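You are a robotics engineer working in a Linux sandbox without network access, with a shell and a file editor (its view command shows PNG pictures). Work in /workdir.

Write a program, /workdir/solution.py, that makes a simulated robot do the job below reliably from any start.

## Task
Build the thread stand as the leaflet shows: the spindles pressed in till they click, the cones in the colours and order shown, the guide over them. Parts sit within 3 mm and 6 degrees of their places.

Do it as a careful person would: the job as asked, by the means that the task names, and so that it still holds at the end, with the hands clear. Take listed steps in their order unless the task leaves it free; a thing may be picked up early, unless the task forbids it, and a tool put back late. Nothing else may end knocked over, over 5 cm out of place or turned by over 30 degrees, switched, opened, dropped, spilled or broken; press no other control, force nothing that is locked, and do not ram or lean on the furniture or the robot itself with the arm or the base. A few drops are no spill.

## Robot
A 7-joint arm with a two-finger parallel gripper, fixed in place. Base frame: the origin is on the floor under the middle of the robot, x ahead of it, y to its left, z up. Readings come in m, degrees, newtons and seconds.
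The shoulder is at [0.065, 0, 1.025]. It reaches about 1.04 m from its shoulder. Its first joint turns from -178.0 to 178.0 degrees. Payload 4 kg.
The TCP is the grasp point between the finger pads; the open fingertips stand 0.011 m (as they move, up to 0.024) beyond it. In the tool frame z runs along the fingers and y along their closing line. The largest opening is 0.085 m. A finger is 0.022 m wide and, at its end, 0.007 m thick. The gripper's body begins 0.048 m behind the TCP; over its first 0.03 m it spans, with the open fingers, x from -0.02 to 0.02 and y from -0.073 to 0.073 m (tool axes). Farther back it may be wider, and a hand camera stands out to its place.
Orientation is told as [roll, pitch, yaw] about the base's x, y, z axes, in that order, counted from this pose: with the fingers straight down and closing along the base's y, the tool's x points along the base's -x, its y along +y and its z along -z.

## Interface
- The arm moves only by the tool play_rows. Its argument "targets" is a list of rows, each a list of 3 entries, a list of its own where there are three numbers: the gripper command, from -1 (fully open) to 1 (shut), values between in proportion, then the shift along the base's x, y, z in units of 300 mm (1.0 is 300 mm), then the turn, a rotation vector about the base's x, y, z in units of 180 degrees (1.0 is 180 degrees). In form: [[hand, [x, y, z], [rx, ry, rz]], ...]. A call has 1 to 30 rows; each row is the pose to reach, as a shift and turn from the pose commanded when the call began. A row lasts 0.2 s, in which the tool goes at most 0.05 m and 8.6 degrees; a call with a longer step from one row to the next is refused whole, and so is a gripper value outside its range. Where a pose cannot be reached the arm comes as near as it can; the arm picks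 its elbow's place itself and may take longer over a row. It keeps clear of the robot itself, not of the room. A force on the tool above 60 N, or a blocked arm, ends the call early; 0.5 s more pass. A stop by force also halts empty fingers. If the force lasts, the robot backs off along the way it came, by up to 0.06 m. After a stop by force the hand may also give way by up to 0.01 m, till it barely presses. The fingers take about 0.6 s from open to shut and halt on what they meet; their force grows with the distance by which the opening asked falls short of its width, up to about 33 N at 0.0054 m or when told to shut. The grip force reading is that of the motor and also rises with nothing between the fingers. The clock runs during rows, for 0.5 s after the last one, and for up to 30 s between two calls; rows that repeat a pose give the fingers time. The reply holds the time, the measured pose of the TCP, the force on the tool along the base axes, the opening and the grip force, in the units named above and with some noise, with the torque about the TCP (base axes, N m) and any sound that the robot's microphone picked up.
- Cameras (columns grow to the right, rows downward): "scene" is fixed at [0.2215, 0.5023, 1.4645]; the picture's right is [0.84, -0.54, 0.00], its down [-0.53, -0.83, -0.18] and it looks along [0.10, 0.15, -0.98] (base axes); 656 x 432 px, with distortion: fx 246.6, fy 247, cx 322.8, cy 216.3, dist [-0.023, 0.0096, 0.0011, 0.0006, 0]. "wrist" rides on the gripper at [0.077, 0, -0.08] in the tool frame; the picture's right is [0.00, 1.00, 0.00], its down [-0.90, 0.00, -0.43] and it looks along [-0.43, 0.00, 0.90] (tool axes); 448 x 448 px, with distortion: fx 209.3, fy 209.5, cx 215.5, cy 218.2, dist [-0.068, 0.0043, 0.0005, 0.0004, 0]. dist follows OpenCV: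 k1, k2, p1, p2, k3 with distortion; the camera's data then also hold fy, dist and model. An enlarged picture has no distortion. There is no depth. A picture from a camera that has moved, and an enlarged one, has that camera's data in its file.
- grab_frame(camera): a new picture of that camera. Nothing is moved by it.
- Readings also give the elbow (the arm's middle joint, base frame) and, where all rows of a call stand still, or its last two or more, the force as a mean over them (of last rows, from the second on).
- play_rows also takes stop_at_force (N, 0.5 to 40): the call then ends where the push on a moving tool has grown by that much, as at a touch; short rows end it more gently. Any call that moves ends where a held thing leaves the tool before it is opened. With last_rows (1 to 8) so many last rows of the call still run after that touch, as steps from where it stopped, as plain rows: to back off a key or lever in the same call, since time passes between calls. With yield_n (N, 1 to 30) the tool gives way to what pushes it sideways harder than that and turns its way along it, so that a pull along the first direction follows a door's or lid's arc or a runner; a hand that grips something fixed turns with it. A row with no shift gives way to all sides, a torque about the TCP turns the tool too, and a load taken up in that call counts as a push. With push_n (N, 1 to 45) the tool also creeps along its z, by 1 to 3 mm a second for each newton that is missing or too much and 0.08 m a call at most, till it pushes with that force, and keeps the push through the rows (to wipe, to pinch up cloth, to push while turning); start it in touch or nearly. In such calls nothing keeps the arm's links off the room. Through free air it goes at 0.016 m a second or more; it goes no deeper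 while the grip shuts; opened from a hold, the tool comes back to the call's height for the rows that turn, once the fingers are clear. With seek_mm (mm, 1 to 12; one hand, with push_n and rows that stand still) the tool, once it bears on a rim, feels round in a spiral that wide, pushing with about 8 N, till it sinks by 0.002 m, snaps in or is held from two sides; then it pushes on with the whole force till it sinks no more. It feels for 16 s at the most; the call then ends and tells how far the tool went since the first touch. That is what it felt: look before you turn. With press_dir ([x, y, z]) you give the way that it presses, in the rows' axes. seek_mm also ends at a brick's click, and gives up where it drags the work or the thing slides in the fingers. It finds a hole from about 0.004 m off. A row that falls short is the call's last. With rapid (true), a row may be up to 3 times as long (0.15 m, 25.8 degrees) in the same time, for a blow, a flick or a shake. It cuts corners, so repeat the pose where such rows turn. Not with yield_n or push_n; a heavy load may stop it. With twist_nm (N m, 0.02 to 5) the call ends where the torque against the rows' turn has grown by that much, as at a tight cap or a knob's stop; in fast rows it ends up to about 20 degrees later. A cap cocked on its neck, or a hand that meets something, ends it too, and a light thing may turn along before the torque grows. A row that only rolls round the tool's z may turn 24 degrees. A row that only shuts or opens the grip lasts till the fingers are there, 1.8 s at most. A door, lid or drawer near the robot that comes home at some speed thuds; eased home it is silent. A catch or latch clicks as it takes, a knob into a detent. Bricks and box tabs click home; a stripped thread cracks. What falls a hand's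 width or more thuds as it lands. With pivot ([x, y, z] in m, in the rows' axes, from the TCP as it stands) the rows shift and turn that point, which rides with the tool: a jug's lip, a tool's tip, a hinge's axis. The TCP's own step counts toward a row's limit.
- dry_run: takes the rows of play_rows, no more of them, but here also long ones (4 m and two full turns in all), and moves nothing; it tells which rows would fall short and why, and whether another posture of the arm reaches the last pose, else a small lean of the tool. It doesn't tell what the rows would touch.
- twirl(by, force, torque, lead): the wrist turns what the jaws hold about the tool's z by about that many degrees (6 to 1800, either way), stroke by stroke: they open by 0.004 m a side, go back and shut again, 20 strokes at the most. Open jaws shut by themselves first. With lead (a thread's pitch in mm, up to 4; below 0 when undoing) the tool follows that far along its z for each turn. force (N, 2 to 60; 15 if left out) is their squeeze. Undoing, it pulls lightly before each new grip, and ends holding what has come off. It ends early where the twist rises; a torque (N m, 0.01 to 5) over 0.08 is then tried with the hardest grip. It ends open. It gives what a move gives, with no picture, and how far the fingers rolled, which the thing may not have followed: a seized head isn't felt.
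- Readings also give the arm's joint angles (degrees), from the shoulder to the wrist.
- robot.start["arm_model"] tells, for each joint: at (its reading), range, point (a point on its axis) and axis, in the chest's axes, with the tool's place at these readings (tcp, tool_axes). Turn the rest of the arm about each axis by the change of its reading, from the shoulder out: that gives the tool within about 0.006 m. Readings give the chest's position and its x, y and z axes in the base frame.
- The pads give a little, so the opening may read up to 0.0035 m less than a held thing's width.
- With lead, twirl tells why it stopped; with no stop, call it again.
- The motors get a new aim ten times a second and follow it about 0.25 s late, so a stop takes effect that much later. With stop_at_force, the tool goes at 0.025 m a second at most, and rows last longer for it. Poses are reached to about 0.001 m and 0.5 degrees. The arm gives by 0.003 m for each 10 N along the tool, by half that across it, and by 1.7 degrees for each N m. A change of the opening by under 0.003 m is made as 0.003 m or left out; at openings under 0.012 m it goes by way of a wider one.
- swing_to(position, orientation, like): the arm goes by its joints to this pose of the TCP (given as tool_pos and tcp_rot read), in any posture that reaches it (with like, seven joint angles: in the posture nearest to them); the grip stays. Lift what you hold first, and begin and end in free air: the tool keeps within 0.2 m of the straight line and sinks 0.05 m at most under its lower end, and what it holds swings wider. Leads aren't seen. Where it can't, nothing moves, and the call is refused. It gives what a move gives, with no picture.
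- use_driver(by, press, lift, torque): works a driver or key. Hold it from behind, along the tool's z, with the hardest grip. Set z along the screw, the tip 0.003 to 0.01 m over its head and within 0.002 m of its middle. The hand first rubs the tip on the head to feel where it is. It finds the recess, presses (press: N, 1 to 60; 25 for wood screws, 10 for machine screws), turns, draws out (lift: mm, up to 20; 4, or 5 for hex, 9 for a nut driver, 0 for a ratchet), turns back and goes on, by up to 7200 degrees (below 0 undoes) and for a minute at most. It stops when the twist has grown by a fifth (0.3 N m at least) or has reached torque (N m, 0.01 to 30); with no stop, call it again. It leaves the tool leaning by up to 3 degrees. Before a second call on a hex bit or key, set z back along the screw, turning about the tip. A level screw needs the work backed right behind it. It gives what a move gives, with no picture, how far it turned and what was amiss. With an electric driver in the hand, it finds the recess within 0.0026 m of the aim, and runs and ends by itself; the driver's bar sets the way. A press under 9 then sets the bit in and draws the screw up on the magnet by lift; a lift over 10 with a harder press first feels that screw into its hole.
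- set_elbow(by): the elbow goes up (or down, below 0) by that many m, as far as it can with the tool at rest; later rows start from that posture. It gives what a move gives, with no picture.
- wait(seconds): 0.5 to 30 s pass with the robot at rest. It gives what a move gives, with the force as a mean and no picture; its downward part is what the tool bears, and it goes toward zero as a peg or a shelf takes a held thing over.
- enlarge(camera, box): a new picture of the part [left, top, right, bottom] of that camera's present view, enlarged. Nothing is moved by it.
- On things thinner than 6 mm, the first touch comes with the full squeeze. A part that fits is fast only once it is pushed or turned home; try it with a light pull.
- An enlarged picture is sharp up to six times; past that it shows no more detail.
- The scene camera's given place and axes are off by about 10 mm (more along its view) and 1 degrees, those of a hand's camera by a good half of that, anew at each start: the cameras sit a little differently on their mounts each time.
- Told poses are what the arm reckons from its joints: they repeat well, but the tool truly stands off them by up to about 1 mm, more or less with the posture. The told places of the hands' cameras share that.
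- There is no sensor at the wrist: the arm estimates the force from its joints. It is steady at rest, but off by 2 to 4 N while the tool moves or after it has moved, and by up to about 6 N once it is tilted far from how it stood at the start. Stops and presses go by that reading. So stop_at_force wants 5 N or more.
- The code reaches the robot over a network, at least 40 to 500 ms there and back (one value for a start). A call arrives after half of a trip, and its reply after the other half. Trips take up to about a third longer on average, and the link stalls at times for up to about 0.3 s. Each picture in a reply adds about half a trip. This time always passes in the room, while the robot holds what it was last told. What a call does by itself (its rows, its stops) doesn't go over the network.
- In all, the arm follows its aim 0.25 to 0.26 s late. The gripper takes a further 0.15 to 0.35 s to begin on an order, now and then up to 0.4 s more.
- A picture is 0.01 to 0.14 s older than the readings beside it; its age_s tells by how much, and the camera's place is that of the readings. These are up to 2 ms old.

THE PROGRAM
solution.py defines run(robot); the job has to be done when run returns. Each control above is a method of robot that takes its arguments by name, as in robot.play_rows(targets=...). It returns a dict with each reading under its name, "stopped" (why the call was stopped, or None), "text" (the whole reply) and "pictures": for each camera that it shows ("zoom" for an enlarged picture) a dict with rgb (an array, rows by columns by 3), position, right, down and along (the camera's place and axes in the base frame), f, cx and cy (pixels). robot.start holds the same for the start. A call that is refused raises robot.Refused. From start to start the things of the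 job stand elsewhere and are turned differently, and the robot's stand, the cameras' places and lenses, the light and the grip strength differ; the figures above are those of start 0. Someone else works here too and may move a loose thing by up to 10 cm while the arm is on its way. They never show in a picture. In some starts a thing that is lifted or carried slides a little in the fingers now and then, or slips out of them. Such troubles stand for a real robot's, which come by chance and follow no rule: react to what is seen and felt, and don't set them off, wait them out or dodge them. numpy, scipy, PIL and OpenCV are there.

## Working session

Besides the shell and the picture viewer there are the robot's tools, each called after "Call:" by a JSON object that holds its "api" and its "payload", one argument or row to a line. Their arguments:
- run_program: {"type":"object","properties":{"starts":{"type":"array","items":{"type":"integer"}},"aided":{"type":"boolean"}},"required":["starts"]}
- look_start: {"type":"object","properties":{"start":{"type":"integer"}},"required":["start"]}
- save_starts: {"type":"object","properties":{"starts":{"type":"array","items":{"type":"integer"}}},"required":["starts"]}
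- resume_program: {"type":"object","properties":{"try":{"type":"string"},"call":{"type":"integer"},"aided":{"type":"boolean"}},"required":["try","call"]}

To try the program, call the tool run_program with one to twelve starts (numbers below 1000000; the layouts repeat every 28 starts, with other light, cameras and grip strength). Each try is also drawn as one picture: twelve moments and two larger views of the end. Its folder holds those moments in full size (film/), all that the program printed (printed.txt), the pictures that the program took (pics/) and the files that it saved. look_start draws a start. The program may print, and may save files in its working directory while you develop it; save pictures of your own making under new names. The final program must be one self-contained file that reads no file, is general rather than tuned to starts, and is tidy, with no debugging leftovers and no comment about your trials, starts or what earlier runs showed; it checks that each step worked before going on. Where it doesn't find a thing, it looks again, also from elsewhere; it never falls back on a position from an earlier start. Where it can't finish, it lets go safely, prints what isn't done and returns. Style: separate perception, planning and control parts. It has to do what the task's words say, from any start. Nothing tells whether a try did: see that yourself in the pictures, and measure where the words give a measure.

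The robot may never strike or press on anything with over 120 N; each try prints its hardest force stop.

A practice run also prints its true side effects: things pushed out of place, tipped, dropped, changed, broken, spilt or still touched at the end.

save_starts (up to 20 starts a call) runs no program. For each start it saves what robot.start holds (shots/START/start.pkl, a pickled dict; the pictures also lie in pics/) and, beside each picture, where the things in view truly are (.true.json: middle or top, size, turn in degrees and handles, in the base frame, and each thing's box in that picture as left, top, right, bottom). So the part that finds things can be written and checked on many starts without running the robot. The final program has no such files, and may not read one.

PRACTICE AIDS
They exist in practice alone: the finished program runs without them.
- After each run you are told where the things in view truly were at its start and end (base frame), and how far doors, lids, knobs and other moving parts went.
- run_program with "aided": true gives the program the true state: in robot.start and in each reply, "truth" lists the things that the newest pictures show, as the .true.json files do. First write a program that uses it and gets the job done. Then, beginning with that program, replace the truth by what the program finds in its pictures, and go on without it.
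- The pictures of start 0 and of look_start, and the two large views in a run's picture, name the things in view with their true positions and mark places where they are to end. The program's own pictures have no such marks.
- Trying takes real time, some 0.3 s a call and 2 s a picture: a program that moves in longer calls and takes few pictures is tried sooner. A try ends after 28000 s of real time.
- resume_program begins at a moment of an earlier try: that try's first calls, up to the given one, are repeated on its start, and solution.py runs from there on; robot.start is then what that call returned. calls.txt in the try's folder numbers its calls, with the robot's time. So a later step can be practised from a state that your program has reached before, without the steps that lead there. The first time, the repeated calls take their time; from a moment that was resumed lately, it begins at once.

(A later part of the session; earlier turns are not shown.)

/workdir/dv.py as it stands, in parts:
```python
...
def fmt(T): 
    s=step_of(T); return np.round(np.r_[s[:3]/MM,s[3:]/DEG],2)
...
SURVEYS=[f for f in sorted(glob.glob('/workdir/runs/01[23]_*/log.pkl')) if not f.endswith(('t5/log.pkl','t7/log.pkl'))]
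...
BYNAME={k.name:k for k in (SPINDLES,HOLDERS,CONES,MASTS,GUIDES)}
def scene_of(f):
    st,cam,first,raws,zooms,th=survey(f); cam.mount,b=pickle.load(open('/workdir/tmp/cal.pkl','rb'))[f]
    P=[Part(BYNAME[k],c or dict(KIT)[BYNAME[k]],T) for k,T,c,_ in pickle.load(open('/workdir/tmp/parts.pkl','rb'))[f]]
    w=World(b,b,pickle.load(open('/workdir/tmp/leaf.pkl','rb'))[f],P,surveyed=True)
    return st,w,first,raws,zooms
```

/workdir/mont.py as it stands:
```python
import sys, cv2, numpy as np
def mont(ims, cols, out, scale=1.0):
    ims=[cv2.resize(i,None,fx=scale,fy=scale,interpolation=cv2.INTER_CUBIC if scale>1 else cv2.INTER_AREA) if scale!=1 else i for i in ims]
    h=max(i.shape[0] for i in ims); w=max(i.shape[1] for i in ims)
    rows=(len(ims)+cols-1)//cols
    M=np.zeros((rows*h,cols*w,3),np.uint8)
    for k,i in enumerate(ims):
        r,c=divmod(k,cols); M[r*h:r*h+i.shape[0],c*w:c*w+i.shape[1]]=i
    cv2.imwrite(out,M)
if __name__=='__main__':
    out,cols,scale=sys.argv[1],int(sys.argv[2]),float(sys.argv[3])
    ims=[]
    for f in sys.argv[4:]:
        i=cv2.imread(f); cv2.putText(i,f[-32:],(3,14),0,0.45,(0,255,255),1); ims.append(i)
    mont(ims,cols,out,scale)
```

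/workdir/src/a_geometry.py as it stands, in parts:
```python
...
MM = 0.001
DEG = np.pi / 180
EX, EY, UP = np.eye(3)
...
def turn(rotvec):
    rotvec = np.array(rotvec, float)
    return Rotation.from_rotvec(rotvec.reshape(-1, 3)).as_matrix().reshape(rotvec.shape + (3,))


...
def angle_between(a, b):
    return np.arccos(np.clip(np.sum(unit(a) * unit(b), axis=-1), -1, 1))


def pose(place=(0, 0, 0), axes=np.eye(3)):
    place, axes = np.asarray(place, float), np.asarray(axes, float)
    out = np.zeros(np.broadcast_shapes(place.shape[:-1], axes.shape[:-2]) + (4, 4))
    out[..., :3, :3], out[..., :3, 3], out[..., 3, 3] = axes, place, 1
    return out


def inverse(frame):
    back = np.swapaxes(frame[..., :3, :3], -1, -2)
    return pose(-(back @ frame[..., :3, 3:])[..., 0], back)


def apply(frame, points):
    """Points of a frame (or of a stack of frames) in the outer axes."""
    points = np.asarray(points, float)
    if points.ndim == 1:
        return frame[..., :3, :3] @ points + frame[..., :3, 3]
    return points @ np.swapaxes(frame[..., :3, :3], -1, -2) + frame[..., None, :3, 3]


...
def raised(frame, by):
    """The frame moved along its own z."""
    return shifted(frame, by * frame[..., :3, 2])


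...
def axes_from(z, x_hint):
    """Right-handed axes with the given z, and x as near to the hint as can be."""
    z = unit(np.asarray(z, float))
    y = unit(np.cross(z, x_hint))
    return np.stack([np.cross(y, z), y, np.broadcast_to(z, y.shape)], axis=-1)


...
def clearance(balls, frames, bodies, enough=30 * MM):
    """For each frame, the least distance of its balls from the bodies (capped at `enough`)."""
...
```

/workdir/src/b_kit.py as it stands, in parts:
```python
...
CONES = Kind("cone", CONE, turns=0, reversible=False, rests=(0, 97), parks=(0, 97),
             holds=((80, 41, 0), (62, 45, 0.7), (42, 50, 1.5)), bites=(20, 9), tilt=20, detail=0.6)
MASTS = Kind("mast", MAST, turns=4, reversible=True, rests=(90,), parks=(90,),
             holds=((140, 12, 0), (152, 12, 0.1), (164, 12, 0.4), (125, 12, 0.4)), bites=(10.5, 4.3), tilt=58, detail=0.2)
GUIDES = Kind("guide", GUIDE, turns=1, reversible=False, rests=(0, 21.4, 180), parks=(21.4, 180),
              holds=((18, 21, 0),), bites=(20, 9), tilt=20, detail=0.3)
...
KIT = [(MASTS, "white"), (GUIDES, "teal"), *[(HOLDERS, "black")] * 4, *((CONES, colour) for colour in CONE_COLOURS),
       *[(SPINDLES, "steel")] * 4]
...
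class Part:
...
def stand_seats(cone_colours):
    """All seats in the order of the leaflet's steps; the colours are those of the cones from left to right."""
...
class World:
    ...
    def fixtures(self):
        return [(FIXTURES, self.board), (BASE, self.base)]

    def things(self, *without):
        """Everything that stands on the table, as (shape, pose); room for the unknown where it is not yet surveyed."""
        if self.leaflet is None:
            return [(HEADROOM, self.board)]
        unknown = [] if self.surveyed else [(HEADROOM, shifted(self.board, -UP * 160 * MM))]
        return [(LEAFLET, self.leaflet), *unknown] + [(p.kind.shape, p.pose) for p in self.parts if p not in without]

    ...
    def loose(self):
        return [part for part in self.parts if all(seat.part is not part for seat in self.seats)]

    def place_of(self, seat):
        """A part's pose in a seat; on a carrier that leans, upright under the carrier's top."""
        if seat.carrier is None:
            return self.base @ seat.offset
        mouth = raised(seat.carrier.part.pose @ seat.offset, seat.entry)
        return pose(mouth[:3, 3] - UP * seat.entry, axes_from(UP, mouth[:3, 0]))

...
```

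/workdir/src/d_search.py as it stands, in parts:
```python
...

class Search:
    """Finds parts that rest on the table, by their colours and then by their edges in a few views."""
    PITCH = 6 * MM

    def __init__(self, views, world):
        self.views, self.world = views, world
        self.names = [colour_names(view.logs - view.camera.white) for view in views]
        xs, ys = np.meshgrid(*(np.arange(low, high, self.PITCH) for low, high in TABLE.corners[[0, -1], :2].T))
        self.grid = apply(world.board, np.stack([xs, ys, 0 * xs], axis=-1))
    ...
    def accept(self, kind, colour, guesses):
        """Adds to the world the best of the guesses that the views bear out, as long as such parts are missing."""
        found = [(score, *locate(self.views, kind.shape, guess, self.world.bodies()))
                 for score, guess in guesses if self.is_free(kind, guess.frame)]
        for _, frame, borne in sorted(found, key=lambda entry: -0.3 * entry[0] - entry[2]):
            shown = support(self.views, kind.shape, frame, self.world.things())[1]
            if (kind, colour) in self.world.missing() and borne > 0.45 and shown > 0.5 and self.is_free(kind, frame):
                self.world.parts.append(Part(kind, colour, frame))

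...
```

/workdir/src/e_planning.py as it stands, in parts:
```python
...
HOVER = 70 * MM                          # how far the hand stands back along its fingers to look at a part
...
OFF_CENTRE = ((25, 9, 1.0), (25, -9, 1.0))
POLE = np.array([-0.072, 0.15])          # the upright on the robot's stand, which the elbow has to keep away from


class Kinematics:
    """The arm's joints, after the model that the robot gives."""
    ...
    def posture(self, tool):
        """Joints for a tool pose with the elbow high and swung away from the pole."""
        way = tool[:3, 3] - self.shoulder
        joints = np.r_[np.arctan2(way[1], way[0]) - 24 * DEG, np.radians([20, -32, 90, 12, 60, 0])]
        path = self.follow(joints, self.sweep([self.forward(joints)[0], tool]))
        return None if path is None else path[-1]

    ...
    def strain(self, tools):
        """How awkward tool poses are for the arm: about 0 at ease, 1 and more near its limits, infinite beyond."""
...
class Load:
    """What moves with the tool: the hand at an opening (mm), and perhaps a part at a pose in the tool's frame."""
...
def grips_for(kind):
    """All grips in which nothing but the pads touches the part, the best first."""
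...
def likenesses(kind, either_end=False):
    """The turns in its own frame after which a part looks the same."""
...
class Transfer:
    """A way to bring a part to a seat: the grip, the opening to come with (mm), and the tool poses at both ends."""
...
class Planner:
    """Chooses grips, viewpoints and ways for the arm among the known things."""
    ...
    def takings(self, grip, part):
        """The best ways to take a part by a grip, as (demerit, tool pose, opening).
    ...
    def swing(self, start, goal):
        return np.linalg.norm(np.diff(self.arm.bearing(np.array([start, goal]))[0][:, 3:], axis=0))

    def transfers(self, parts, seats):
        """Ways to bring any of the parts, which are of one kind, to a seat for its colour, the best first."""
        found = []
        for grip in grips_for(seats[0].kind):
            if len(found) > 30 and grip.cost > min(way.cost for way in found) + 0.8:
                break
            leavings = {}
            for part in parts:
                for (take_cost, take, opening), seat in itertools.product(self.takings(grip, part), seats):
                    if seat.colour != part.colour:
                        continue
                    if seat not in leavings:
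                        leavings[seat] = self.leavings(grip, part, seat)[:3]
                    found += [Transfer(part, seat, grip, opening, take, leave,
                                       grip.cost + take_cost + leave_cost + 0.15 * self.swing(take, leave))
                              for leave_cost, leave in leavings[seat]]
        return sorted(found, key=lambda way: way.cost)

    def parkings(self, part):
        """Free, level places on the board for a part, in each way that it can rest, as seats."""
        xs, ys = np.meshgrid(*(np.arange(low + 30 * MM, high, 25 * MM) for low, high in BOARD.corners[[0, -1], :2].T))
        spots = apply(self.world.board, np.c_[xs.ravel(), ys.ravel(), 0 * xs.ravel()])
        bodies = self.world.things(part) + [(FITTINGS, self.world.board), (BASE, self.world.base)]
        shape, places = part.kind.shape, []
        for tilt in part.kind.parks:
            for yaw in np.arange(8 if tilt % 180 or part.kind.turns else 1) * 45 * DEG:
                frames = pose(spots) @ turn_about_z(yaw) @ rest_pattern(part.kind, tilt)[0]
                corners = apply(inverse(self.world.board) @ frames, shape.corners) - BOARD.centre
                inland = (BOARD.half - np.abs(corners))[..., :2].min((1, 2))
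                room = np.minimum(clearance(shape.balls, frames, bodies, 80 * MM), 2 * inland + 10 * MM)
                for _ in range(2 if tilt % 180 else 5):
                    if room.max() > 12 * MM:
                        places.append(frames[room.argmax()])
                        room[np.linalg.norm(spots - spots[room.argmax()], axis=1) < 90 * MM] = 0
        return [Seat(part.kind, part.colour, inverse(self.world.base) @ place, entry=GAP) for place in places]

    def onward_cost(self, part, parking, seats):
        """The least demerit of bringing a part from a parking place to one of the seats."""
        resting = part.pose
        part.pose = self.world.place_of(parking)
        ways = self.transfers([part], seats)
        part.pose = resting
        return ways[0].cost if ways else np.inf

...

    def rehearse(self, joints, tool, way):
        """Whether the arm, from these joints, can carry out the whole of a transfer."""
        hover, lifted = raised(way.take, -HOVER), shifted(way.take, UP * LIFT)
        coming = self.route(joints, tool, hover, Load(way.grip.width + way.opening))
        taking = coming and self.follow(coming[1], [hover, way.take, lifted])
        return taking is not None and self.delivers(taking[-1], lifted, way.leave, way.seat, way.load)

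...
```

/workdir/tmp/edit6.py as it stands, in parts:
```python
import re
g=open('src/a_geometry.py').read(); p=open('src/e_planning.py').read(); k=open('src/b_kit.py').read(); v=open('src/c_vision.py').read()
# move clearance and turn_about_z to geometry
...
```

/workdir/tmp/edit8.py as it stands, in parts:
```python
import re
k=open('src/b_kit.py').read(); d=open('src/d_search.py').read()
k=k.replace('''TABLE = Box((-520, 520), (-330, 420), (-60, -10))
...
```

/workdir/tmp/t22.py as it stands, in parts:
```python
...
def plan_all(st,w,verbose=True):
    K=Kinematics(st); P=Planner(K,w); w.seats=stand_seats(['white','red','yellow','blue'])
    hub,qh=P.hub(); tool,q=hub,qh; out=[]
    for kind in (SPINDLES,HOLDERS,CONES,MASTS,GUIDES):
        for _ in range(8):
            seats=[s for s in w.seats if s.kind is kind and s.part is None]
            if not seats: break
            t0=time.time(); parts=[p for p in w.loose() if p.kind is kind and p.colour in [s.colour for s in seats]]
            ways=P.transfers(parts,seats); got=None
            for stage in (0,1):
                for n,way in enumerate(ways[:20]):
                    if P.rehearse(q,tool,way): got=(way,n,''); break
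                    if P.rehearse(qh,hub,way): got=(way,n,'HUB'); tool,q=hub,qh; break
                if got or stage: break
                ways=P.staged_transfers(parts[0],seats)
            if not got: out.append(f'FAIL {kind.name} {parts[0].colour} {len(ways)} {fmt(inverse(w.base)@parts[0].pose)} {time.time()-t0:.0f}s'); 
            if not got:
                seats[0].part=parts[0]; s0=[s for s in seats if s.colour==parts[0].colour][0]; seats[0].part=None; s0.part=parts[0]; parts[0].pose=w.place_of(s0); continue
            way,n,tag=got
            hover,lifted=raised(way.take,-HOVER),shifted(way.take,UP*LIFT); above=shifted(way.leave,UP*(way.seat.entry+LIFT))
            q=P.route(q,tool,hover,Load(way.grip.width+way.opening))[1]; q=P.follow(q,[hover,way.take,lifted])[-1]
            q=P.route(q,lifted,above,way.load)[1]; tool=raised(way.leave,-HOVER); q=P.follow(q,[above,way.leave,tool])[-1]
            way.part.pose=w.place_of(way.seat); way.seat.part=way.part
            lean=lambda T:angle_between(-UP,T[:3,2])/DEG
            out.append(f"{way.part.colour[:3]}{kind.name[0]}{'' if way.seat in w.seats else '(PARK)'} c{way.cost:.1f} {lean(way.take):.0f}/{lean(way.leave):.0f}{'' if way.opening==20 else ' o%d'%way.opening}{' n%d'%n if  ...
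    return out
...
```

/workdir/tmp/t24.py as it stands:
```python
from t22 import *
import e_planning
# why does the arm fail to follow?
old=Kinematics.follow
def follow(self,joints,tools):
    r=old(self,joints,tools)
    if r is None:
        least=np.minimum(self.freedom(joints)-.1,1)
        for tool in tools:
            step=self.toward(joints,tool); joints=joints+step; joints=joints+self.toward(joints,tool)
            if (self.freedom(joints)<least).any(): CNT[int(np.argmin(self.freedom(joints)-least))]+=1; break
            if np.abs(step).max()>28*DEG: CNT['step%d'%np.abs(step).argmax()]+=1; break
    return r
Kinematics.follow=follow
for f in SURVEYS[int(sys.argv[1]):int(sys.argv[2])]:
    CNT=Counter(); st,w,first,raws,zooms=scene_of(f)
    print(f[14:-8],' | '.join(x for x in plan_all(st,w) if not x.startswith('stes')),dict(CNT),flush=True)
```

```bash
cd /workdir && python3 - <<'E'
p='src/e_planning.py'; s=open(p).read()
i=s.index("    def transfers(self, parts, seats):"); k=s.index("    def parkings(self, part):")
s=s[:i]+'''    def transfers(self, parts, seats, slack=0.8):
        """Ways to bring any of the parts, which are of one kind, to a seat for its colour, the best first."""
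        found = []
        for grip in grips_for(seats[0].kind):
            if len(found) > 30 and grip.cost > min(way.cost for way in found) + slack:
                break
            leavings = {}
            for part in parts:
                for (take_cost, take, opening), seat in itertools.product(self.takings(grip, part), seats):
                    if seat.colour != part.colour:
                        continue
                    if seat not in leavings:
                        leavings[seat] = self.leavings(grip, part, seat)[:3]
                    found += [Transfer(part, seat, grip, opening, take, leave,
                                       grip.cost + take_cost + leave_cost + 0.15 * self.swing(take, leave))
                              for leave_cost, leave in leavings[seat]]
        return sorted(found, key=lambda way: way.cost)

'''+s[k:]
i=s.index("    def onward_cost("); k=s.index("    def rehearse(")
s=s[:i]+'''    def preparations(self, part, seats):
        """Ways to park a part, or a neighbour in its way, after which it is easier to seat; demerits count both."""
        wanted = [other for other in self.world.loose() if self.world.wants(other)]
        bodies = [(part.kind.shape, part.pose)]
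        ways = []
        for mover in (other for other in wanted if clearance(other.kind.shape.balls, other.pose, bodies) < 25 * MM):
            onward, resting = {}, mover.pose
            for way in self.transfers([mover], self.parkings(mover), slack=2.0):
                if way.seat not in onward and len(onward) < 14:
                    mover.pose = self.world.place_of(way.seat)
                    onward[way.seat] = min((then.cost for then in self.transfers([part], seats)), default=np.inf)
                    mover.pose = resting
                way.cost += onward.get(way.seat, np.inf)
                ways += [way] if np.isfinite(way.cost) else []
        return ways

    def options(self, parts, seats):
        """What to do next for the seats: direct transfers, and preparations where those are awkward; the best first."""
        ways = self.transfers(parts, seats)
        easy = [way for way in ways if way.cost < 7]
        yield from easy[:25]
        yield from sorted(ways[len(easy):] + self.preparations(parts[0], seats), key=lambda way: way.cost)[:60]

'''+s[k:]
s=s.replace("np.r_[np.arctan2(way[1], way[0]) - 24 * DEG, np.radians([20, -32, 90, 12, 60, 0])]","np.r_[np.arctan2(way[1], way[0]) - SW * DEG, np.radians([22, -1.3*SW, 90, SW/2, 60, 0])]")
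s=s.replace("POLE = np","SW=24\nPOLE = np")
open(p,'w').write(s)
p='src/b_kit.py'; s=open(p).read()
s=s.replace('''    def place_of(self, seat):''','''    def wants(self, part):
        """Whether the stand has an empty seat for such a part."""
        return any(seat.part is None and (seat.kind, seat.colour) == (part.kind, part.colour) for seat in self.seats)

    def place_of(self, seat):''')
open(p,'w').write(s)
p='src/d_search.py'; s=open(p).read()
s=s.replace('''class Search:''','''def settled(kind, frame):
    """A measured pose, made upright or flat where it is nearly so."""
    middle, axes = apply(frame, kind.shape.middle), frame[:3, :3]
    faces = np.array([axes[:, 0], -axes[:, 0], axes[:, 1], -axes[:, 1]])
    top = faces[faces[:, 2].argmax()]
    if angle_between(axes[:, 2], UP) < 4 * DEG:
        axes = axes_from(UP, axes[:, 0])
    elif kind.turns == 4 and angle_between(top, UP) < 12 * DEG:
        axes = turn(axes[:, 2] * (np.cross(top, UP) @ axes[:, 2])) @ axes
    return pose(middle - axes @ kind.shape.middle, axes)


class Search:''')
s=s.replace("Part(kind, colour, frame))","Part(kind, colour, settled(kind, frame)))")
open(p,'w').write(s)
p='dv.py'; s=open(p).read()
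s=s.replace("c or dict(KIT)[BYNAME[k]],T)","c or dict(KIT)[BYNAME[k]],settled(BYNAME[k],T))")
open(p,'w').write(s)
p='tmp/t22.py'; s=open(p).read()
i=s.index("            ways=P.transfers(parts,seats)"); k=s.index("            if not got: out")
s=s[:i]+'''            got=None; ways=[]
            for n,way in enumerate(P.options(parts,seats)):
                ways.append(way)
                if P.rehearse(q,tool,way): got=(way,n,''); break
                if P.rehearse(qh,hub,way): got=(way,n,'HUB'); tool,q=hub,qh; break
'''+s[k:]
open(p,'w').write(s)
p='tmp/t24.py'; s=open(p).read()
s=s.replace("for f in SURVEYS[int(sys.argv[1]):int(sys.argv[2])]:","e_planning.SW=int(sys.argv[1])\nfor f in [f for n in sys.argv[2:] for f in SURVEYS if f.endswith('start'+n+'/log.pkl')]:")
open(p,'w').write(s)
E
(timeout 570 ./py tmp/t24.py 36 0 27 14 10 4 > tmp/o1 2>&1 & timeout 570 ./py tmp/t24.py 50 0 27 14 10 4 > tmp/o2 2>&1; wait); cat tmp/o1 tmp/o2
```

```text
012_start0 blac c0.5 34/34 6s | blac c1.0 34/34HUB 6s | blac c1.2 44/34 3s | blac c1.5 34/34 2s | whic c0.0 20/20 3s | bluc c0.1 20/20 2s | yelc c0.1 20/20 1s | FAIL cone red 0 [-262.5   103.28   17.6   -83.97   56.51   37.63] 5s | whim c4.6 26/64 o25 n2 4s | teag c2.4 20/20 1s {7: 47, 5: 9}
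013_start27 blac c0.5 34/34 5s | blac c0.7 34/34HUB 5s | blac c1.4 34/34 3s | blac c1.7 34/34HUB 1s | whic c0.0 20/20HUB 4s | bluc c0.1 20/20 2s | yelc c0.2 20/20 1s | redc(PARK) c13.0 42/41 o25 40s | redc c3.0 39/58 n1 2s | team(PARK) c4.4 1/1 48s | whim c4.1 26/64 o25 3s | teag c3.6 35/14 n1 1s {7: 96, 'step4': 8, 5: 12}
013_start14 blac c0.8 34/34 n2 6s | blac c1.1 34/34 n6HUB 9s | blac c1.3 46/34 2s | blac c1.7 34/34 1s | whic c0.0 20/20 4s | bluc c0.1 20/20 3s | yelc c0.1 20/20 2s | redc c0.4 20/20 1s | whim c3.9 26/64 o25 7s | teag c2.5 6/14 1s {7: 305, 5: 2}
013_start10 blac c0.5 34/34 4s | blac c0.6 34/34 3s | blac c1.5 35/28 n3 3s | blac c1.9 40/40HUB 1s | whic c0.1 20/20 4s | bluc c0.1 20/20 3s | yelc c0.2 20/20 2s | redc c0.7 28/32 1s | whim c4.2 26/64 o25 6s | teag c2.8 14/14 1s {'step0': 2, 'step6': 6, 7: 12, 5: 6}
013_start4 blac c0.5 34/34 4s | blac c0.6 22/34 n1 3s | blac c1.4 46/40 n3 3s | blac c1.7 34/34HUB 2s | redc c0.0 20/20 4s | yelc c0.1 20/20HUB 4s | whic c0.1 20/20 2s | bluc c0.2 20/20 1s | whim c4.5 26/64 o25 4s | teag c2.8 14/14 1s {7: 68, 'step6': 11, 'step0': 10, 6: 8, 4: 40}
012_start0 blac c0.5 34/34 5s | blac c1.0 34/34HUB 4s | blac c1.2 44/34 3s | blac c1.5 34/34 1s | whic c0.0 20/20 3s | bluc c0.1 20/20 3s | yelc c0.1 20/20 1s | FAIL cone red 0 [-262.5   103.28   17.6   -83.97   56.51   37.63] 5s | whim c4.6 26/64 o25 n2 4s | teag c2.4 20/20 1s {7: 4, 5: 9}
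013_start27 blac c0.5 34/34 5s | blac c0.7 34/34HUB 4s | blac c1.4 34/34 3s | blac c1.7 34/34 1s | whic c0.0 20/20 3s | bluc c0.1 20/20 2s | yelc c0.2 20/20 1s | redc(PARK) c13.0 42/41 o25 39s | redc c3.0 39/58 n1 2s | team(PARK) c4.4 1/1 47s | whim c4.1 26/64 o25 3s | teag c3.6 35/14 n1 1s {7: 47, 'step4': 8, 5: 12}
013_start14 blac c0.7 34/34HUB 5s | blac c0.8 34/34HUB 4s | blac c1.4 34/34 n3HUB 4s | blac c1.6 46/34 1s | whic c0.0 20/20 4s | bluc c0.1 20/20 3s | yelc c0.1 20/20 2s | redc c0.4 20/20 1s | whim c6.1 14/76 o25 n6 9s | teag c2.5 6/14 1s {7: 28, 'step2': 2, 'step0': 13, 'step6': 14, 3: 6, 5: 66}
013_start10 blac c0.5 34/34 4s | blac c0.6 34/34HUB 3s | blac c1.3 40/34 2s | blac c1.9 40/40 1s | whic c0.1 20/20 4s | bluc c0.1 20/20 3s | yelc c0.2 20/20 2s | redc c0.7 28/32 1s | whim c4.2 26/64 o25 6s | teag c2.8 14/14 1s {'step6': 1}
013_start4 blac c0.5 34/34 4s | blac c0.6 22/34 n1 3s | blac c1.4 46/40 n3 3s | blac c1.7 34/34 1s | redc c0.0 20/20HUB 4s | yelc c0.1 20/20 3s | whic c0.1 20/20 2s | bluc c0.2 20/20 1s | whim c4.5 26/64 o25 4s | teag c2.8 14/14 1s {7: 57, 'step0': 16, 'step6': 7, 4: 2, 6: 6}
```

```bash
cd /workdir && sed -i '/^SW=24$/d; s/np.r_\[np.arctan2(way\[1\], way\[0\]) - SW \* DEG, np.radians(\[22, -1.3\*SW, 90, SW\/2, 60, 0\])\]/np.r_[np.arctan2(way[1], way[0]) - 40 * DEG, np.radians([24, -52, 90, 20, 60, 0])]/' src/e_planning.py && grep -n "40 \* DEG, np.rad" src/e_planning.py; cat > tmp/t26.py <<'E'
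from dv import *
from g_job import *
for name in sys.argv[1:]:
    f=[f for f in SURVEYS if f.endswith(name+'/log.pkl')][0]
    st,w,first,raws,zooms=scene_of(f)
    K=Kinematics(st); P=Planner(K,w); w.seats=stand_seats(['white','red','yellow','blue'])
    for s in w.seats:
        if s.kind in (MASTS,GUIDES) or s.colour=='red': continue
        s.part=[p for p in w.loose() if p.kind is s.kind and p.colour==s.colour][0]; s.part.pose=w.place_of(s)
    part=[p for p in w.loose() if p.colour=='red'][0]; rows=[]
    print(name,'cone',apply(inverse(w.base),part.middle)/MM,(inverse(w.base)@part.pose)[:3,2],'leaflet',fmt(inverse(w.base)@w.leaflet),'robot',apply(inverse(w.board),K.shoulder)/MM,K.upper,K.fore,K.hand)
    for g in grips_for(CONES):
        tools=part.pose@likenesses(CONES)@g.tool; tools=tools[tools[:,2,2]<0]
        backed=np.stack([raised(tools,-b) for b in np.linspace(0,HOVER,4)],1)
        if not len(tools): continue
        reach=np.linalg.norm(tools[:,:3,3]-K.hand*tools[:,:3,2]-K.shoulder,axis=1)/(K.upper+K.fore)
        L=Load(g.width+13).balls
        A=np.c_[reach,K.strain(tools),clearance(L,backed,w.fixtures()).min(1)/MM,clearance(L,backed,w.things(part)).min(1)/MM]
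        for a,T in zip(A,tools):
            if a[2]>0: rows.append((min(a[3],8)-max(a[0]-.97,0)*300,a,np.degrees(np.arctan2(g.tool[1,2],-g.tool[2,2])),g.tool[2,3]/MM,g.cost,(inverse(w.base)@T)[:3,2]))
    for r in sorted(rows,key=lambda r:-r[0])[:8]: print('  ',r[1],'tilt %.0f z %.0f c%.1f'%r[2:5],r[5])
E
./py tmp/t26.py start0 start6 start9 start27
```

```text
71:        joints = np.r_[np.arctan2(way[1], way[0]) - 40 * DEG, np.radians([24, -52, 90, 20, 60, 0])]
start0 cone [-254.62  157.08    9.36] [ 0.14  0.98 -0.15] leaflet [ 7.27 86.78 -4.51  0.13 -0.    0.72] robot [ 246.5  -560.54  274.4 ] 0.4207218849716455 0.3144048741541798 0.3095003231016602
   [ 0.91  0.24  5.72 -3.98] tilt 148 z 24 c9.6 [-0.02  0.77 -0.63]
   [ 0.93  0.4   3.12 -4.78] tilt 148 z 43 c8.8 [-0.02  0.77 -0.63]
   [ 0.93  0.44  6.05 -6.49] tilt 138 z 27 c9.2 [-0.07  0.66 -0.75]
   [ 0.95  1.61  6.33 -6.78] tilt -130 z 30 c11.5 [-0.11  0.55 -0.83]
   [ 0.99   inf 15.23  0.41] tilt 138 z 27 c9.2 [ 0.1   0.63 -0.77]
   [ 0.96  1.    1.01 -7.12] tilt 138 z 64 c7.7 [-0.07  0.66 -0.75]
   [ 0.96  1.    6.39 -8.11] tilt 128 z 31 c8.8 [-0.12  0.52 -0.85]
   [ 0.95  0.7   3.41 -8.42] tilt 138 z 47 c8.4 [-0.07  0.66 -0.75]
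start6 cone [-291.01  151.07   11.8 ] [-0.02  1.   -0.09] leaflet [ 3.04 83.05 -4.51 -0.04 -0.02  1.68] robot [ 193.92 -613.35  275.46] 0.42073086844294183 0.3144162757084869 0.3095013247146628
   [0.92 0.34 6.32 6.25] tilt 138 z 27 c9.2 [-0.2   0.68 -0.71]
   [0.96 0.92 6.65 4.98] tilt 128 z 31 c8.8 [-0.23  0.54 -0.81]
   [0.94 0.54 5.02 4.25] tilt 138 z 47 c8.4 [-0.2   0.68 -0.71]
   [ 0.99   inf 14.14  9.53] tilt 138 z 47 c8.4 [-0.02  0.68 -0.73]
   [ 0.97  1.08 16.1   0.52] tilt 138 z 27 c9.2 [-0.02  0.68 -0.73]
   [0.99  inf 6.28 7.31] tilt 138 z 55 c5.4 [-0.02  0.68 -0.73]
   [ 0.96  0.89  3.81 -1.92] tilt 138 z 64 c7.7 [-0.2   0.68 -0.71]
   [ 1.01   inf 12.42 13.37] tilt 138 z 64 c7.7 [-0.02  0.68 -0.73]
start9 cone [-282.36  151.72   11.3 ] [-0.1   0.99 -0.11] leaflet [12.52 85.51 -4.35 -0.04  0.01  3.95] robot [ 148.98 -611.21  274.84] 0.4207841049423138 0.31441920162761816 0.30950001615509115
   [ 0.94  0.6   5.93 10.07] tilt 138 z 55 c5.4 [-0.07  0.66 -0.75]
   [ 0.96  0.82 11.79  8.6 ] tilt 138 z 64 c7.7 [-0.07  0.66 -0.75]
   [ 0.94  0.46 13.98 11.86] tilt 138 z 47 c8.4 [-0.07  0.66 -0.75]
   [ 0.97  1.09 16.78 11.99] tilt 128 z 31 c8.8 [-0.05  0.52 -0.85]
   [ 0.91  0.19 16.44  7.52] tilt 138 z 27 c9.2 [-0.07  0.66 -0.75]
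   [0.96 1.02 3.75 7.33] tilt 138 z 72 c4.7 [-0.07  0.66 -0.75]
   [ 0.97  1.23  8.97 12.26] tilt 128 z 36 c5.8 [-0.05  0.52 -0.85]
   [0.98 1.31 4.85 8.2 ] tilt 138 z 47 c8.4 [ 0.11  0.68 -0.72]
start27 cone [-263.67  142.02   11.77] [ 0.05  0.99 -0.11] leaflet [ 7.77 86.99 -2.71 -0.02  0.08  0.31] robot [ 197.07 -561.37  274.48] 0.4207692241597525 0.3143881200045574 0.30950003231017614
   [ 0.95  0.74 17.16  5.17] tilt 128 z 31 c8.8 [ 0.02  0.53 -0.85]
   [ 0.91  0.16 16.81  3.3 ] tilt 138 z 27 c9.2 [ 0.03  0.67 -0.75]
   [0.85 0.17 7.03 1.96] tilt 138 z 27 c9.2 [-0.14  0.68 -0.72]
   [0.91 0.22 8.79 1.61] tilt 138 z 35 c6.2 [ 0.03  0.67 -0.75]
   [ 0.92  0.33 14.41  1.34] tilt 138 z 47 c8.4 [ 0.03  0.67 -0.75]
   [ 0.97  1.15 14.71  0.88] tilt 128 z 50 c8.0 [ 0.02  0.53 -0.85]
   [ 0.94  0.57 12.28  0.5 ] tilt 138 z 64 c7.7 [ 0.03  0.67 -0.75]
   [1.    inf 3.94 9.31] tilt 138 z 64 c7.7 [ 0.2   0.66 -0.72]
```

```bash
cd /workdir && python3 - <<'E'
p='src/b_kit.py'; s=open(p).read()
s=s.replace("holds=((80, 41, 0), (62, 45, 0.7), (42, 50, 1.5))","holds=((80, 41, 0), (62, 45, 0.7), (42, 50, 1.5), (22, 54, 2.5))")
open(p,'w').write(s)
p='src/d_search.py'; s=open(p).read()
s=s.replace('''    elif kind.turns == 4 and''','''    elif kind.turns == 0:
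        axes = axes_from(axes[:, 2], np.cross(UP, axes[:, 2]))
    elif kind.turns == 4 and''')
open(p,'w').write(s)
E
./py tmp/t26.py start0 start27; sed -i 's/e_planning.SW=int(sys.argv\[1\])//; s/sys.argv\[2:\]/sys.argv[1:]/' tmp/t24.py; (timeout 570 ./py tmp/t24.py 0 27 > tmp/o1 2>&1 & timeout 570 ./py tmp/t24.py 6 9 > tmp/o2 2>&1; wait); cat tmp/o1 tmp/o2
```

```text
start0 cone [-254.62  157.08    9.36] [ 0.14  0.98 -0.15] leaflet [ 7.27 86.78 -4.51  0.13 -0.    0.72] robot [ 246.5  -560.54  274.4 ] 0.4207218849716455 0.3144048741541798 0.3095003231016602
   [0.91 0.25 8.49 3.54] tilt 138 z 8 c10.2 [-0.08  0.66 -0.75]
   [ 0.98  1.38 18.75  5.1 ] tilt 138 z 8 c10.2 [ 0.09  0.63 -0.77]
   [ 0.91  0.23  5.44 -4.13] tilt 148 z 24 c9.6 [-0.03  0.77 -0.63]
   [ 0.93  0.38  2.86 -4.62] tilt 148 z 43 c8.8 [-0.03  0.77 -0.63]
   [ 0.9   0.13  8.11 -5.11] tilt 148 z 4 c10.6 [-0.03  0.77 -0.63]
   [ 0.93  0.42  5.78 -6.63] tilt 138 z 27 c9.2 [-0.08  0.66 -0.75]
   [ 0.99   inf 15.52  0.15] tilt 138 z 27 c9.2 [ 0.09  0.63 -0.77]
   [ 0.95  1.57  6.05 -6.93] tilt -130 z 30 c11.5 [-0.12  0.55 -0.83]
start27 cone [-263.67  142.02   11.77] [ 0.05  0.99 -0.11] leaflet [ 7.77 86.99 -2.71 -0.02  0.08  0.31] robot [ 197.07 -561.37  274.48] 0.4207692241597525 0.3143881200045574 0.30950003231017614
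   [0.92 0.25 9.71 6.16] tilt 118 z 14 c9.4 [-0.21  0.39 -0.9 ]
   [ 0.95  0.76 17.32  5.27] tilt 128 z 31 c8.8 [ 0.03  0.53 -0.85]
   [0.83 0.17 9.04 4.51] tilt 138 z 8 c10.2 [-0.14  0.68 -0.72]
   [ 0.98  1.54 20.05 14.36] tilt 118 z 14 c9.4 [ 0.02  0.37 -0.93]
   [ 0.91  0.17 16.98  3.29] tilt 138 z 27 c9.2 [ 0.03  0.67 -0.75]
   [ 0.99   inf 12.94 10.24] tilt 118 z 18 c6.4 [ 0.02  0.37 -0.93]
   [0.85 0.16 7.19 2.09] tilt 138 z 27 c9.2 [-0.14  0.68 -0.72]
   [0.92 0.29 2.84 1.78] tilt 118 z 18 c6.4 [-0.21  0.39 -0.9 ]
012_start0 blac c0.5 34/34 4s | blac c1.0 34/34HUB 4s | blac c1.2 44/34 2s | blac c1.5 34/34 1s | whic c0.0 20/20 3s | bluc c0.1 20/20 2s | yelc c0.1 20/20 1s | redc(PARK) c14.8 41/43 o25 33s | redc c2.0 49/48 2s | whim c4.6 26/64 o25 n2 4s | teag c2.4 20/20 1s {7: 5, 5: 9}
013_start27 blac c0.5 34/34 4s | blac c0.7 34/34HUB 4s | blac c1.4 34/34 2s | blac c1.7 34/34HUB 1s | whic c0.0 20/20 3s | bluc c0.1 20/20 2s | yelc c0.2 20/20 1s | redc(PARK) c12.6 26/21 o25 38s | redc c2.1 49/48HUB 2s | team(PARK) c4.4 1/1 46s | whim c4.1 26/64 o25 3s | teag c3.6 35/14 n1 1s {7: 65, 'step2': 1, 'step4': 3, 5: 9}
012_start6 blac c0.5 34/34 4s | blac c0.6 34/34 3s | blac c1.3 39/28 2s | blac c1.6 40/40HUB 1s | yelc c0.1 20/20 3s | whic c0.0 20/20 2s | bluc c0.1 20/20 1s | redc(PARK) c13.4 45/43 o25 n2 37s | redc c2.5 39/58 n1 1s | whim c4.5 26/64 o25 n1 4s | teag(PARK) c3.8 0/1 n1 5s | teag c2.4 41/20 1s {7: 40, 3: 8, 5: 4, 6: 2, 'step4': 4, 'step6': 14}
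013_start9 blac c0.5 34/34 3s | blac c0.5 25/34 2s | blac c1.4 40/40 2s | blac c1.6 28/28 1s | whic c0.0 20/20 3s | bluc c0.1 20/20 2s | yelc c0.2 20/20 1s | redc(PARK) c9.2 42/41 33s | redc c2.8 39/58 n1 2s | whim c4.2 26/64 o25 4s | teag c2.7 20/20 1s {7: 14, 5: 6, 'step2': 4, 'step0': 10, 'step6': 28, 'step4': 14}
```

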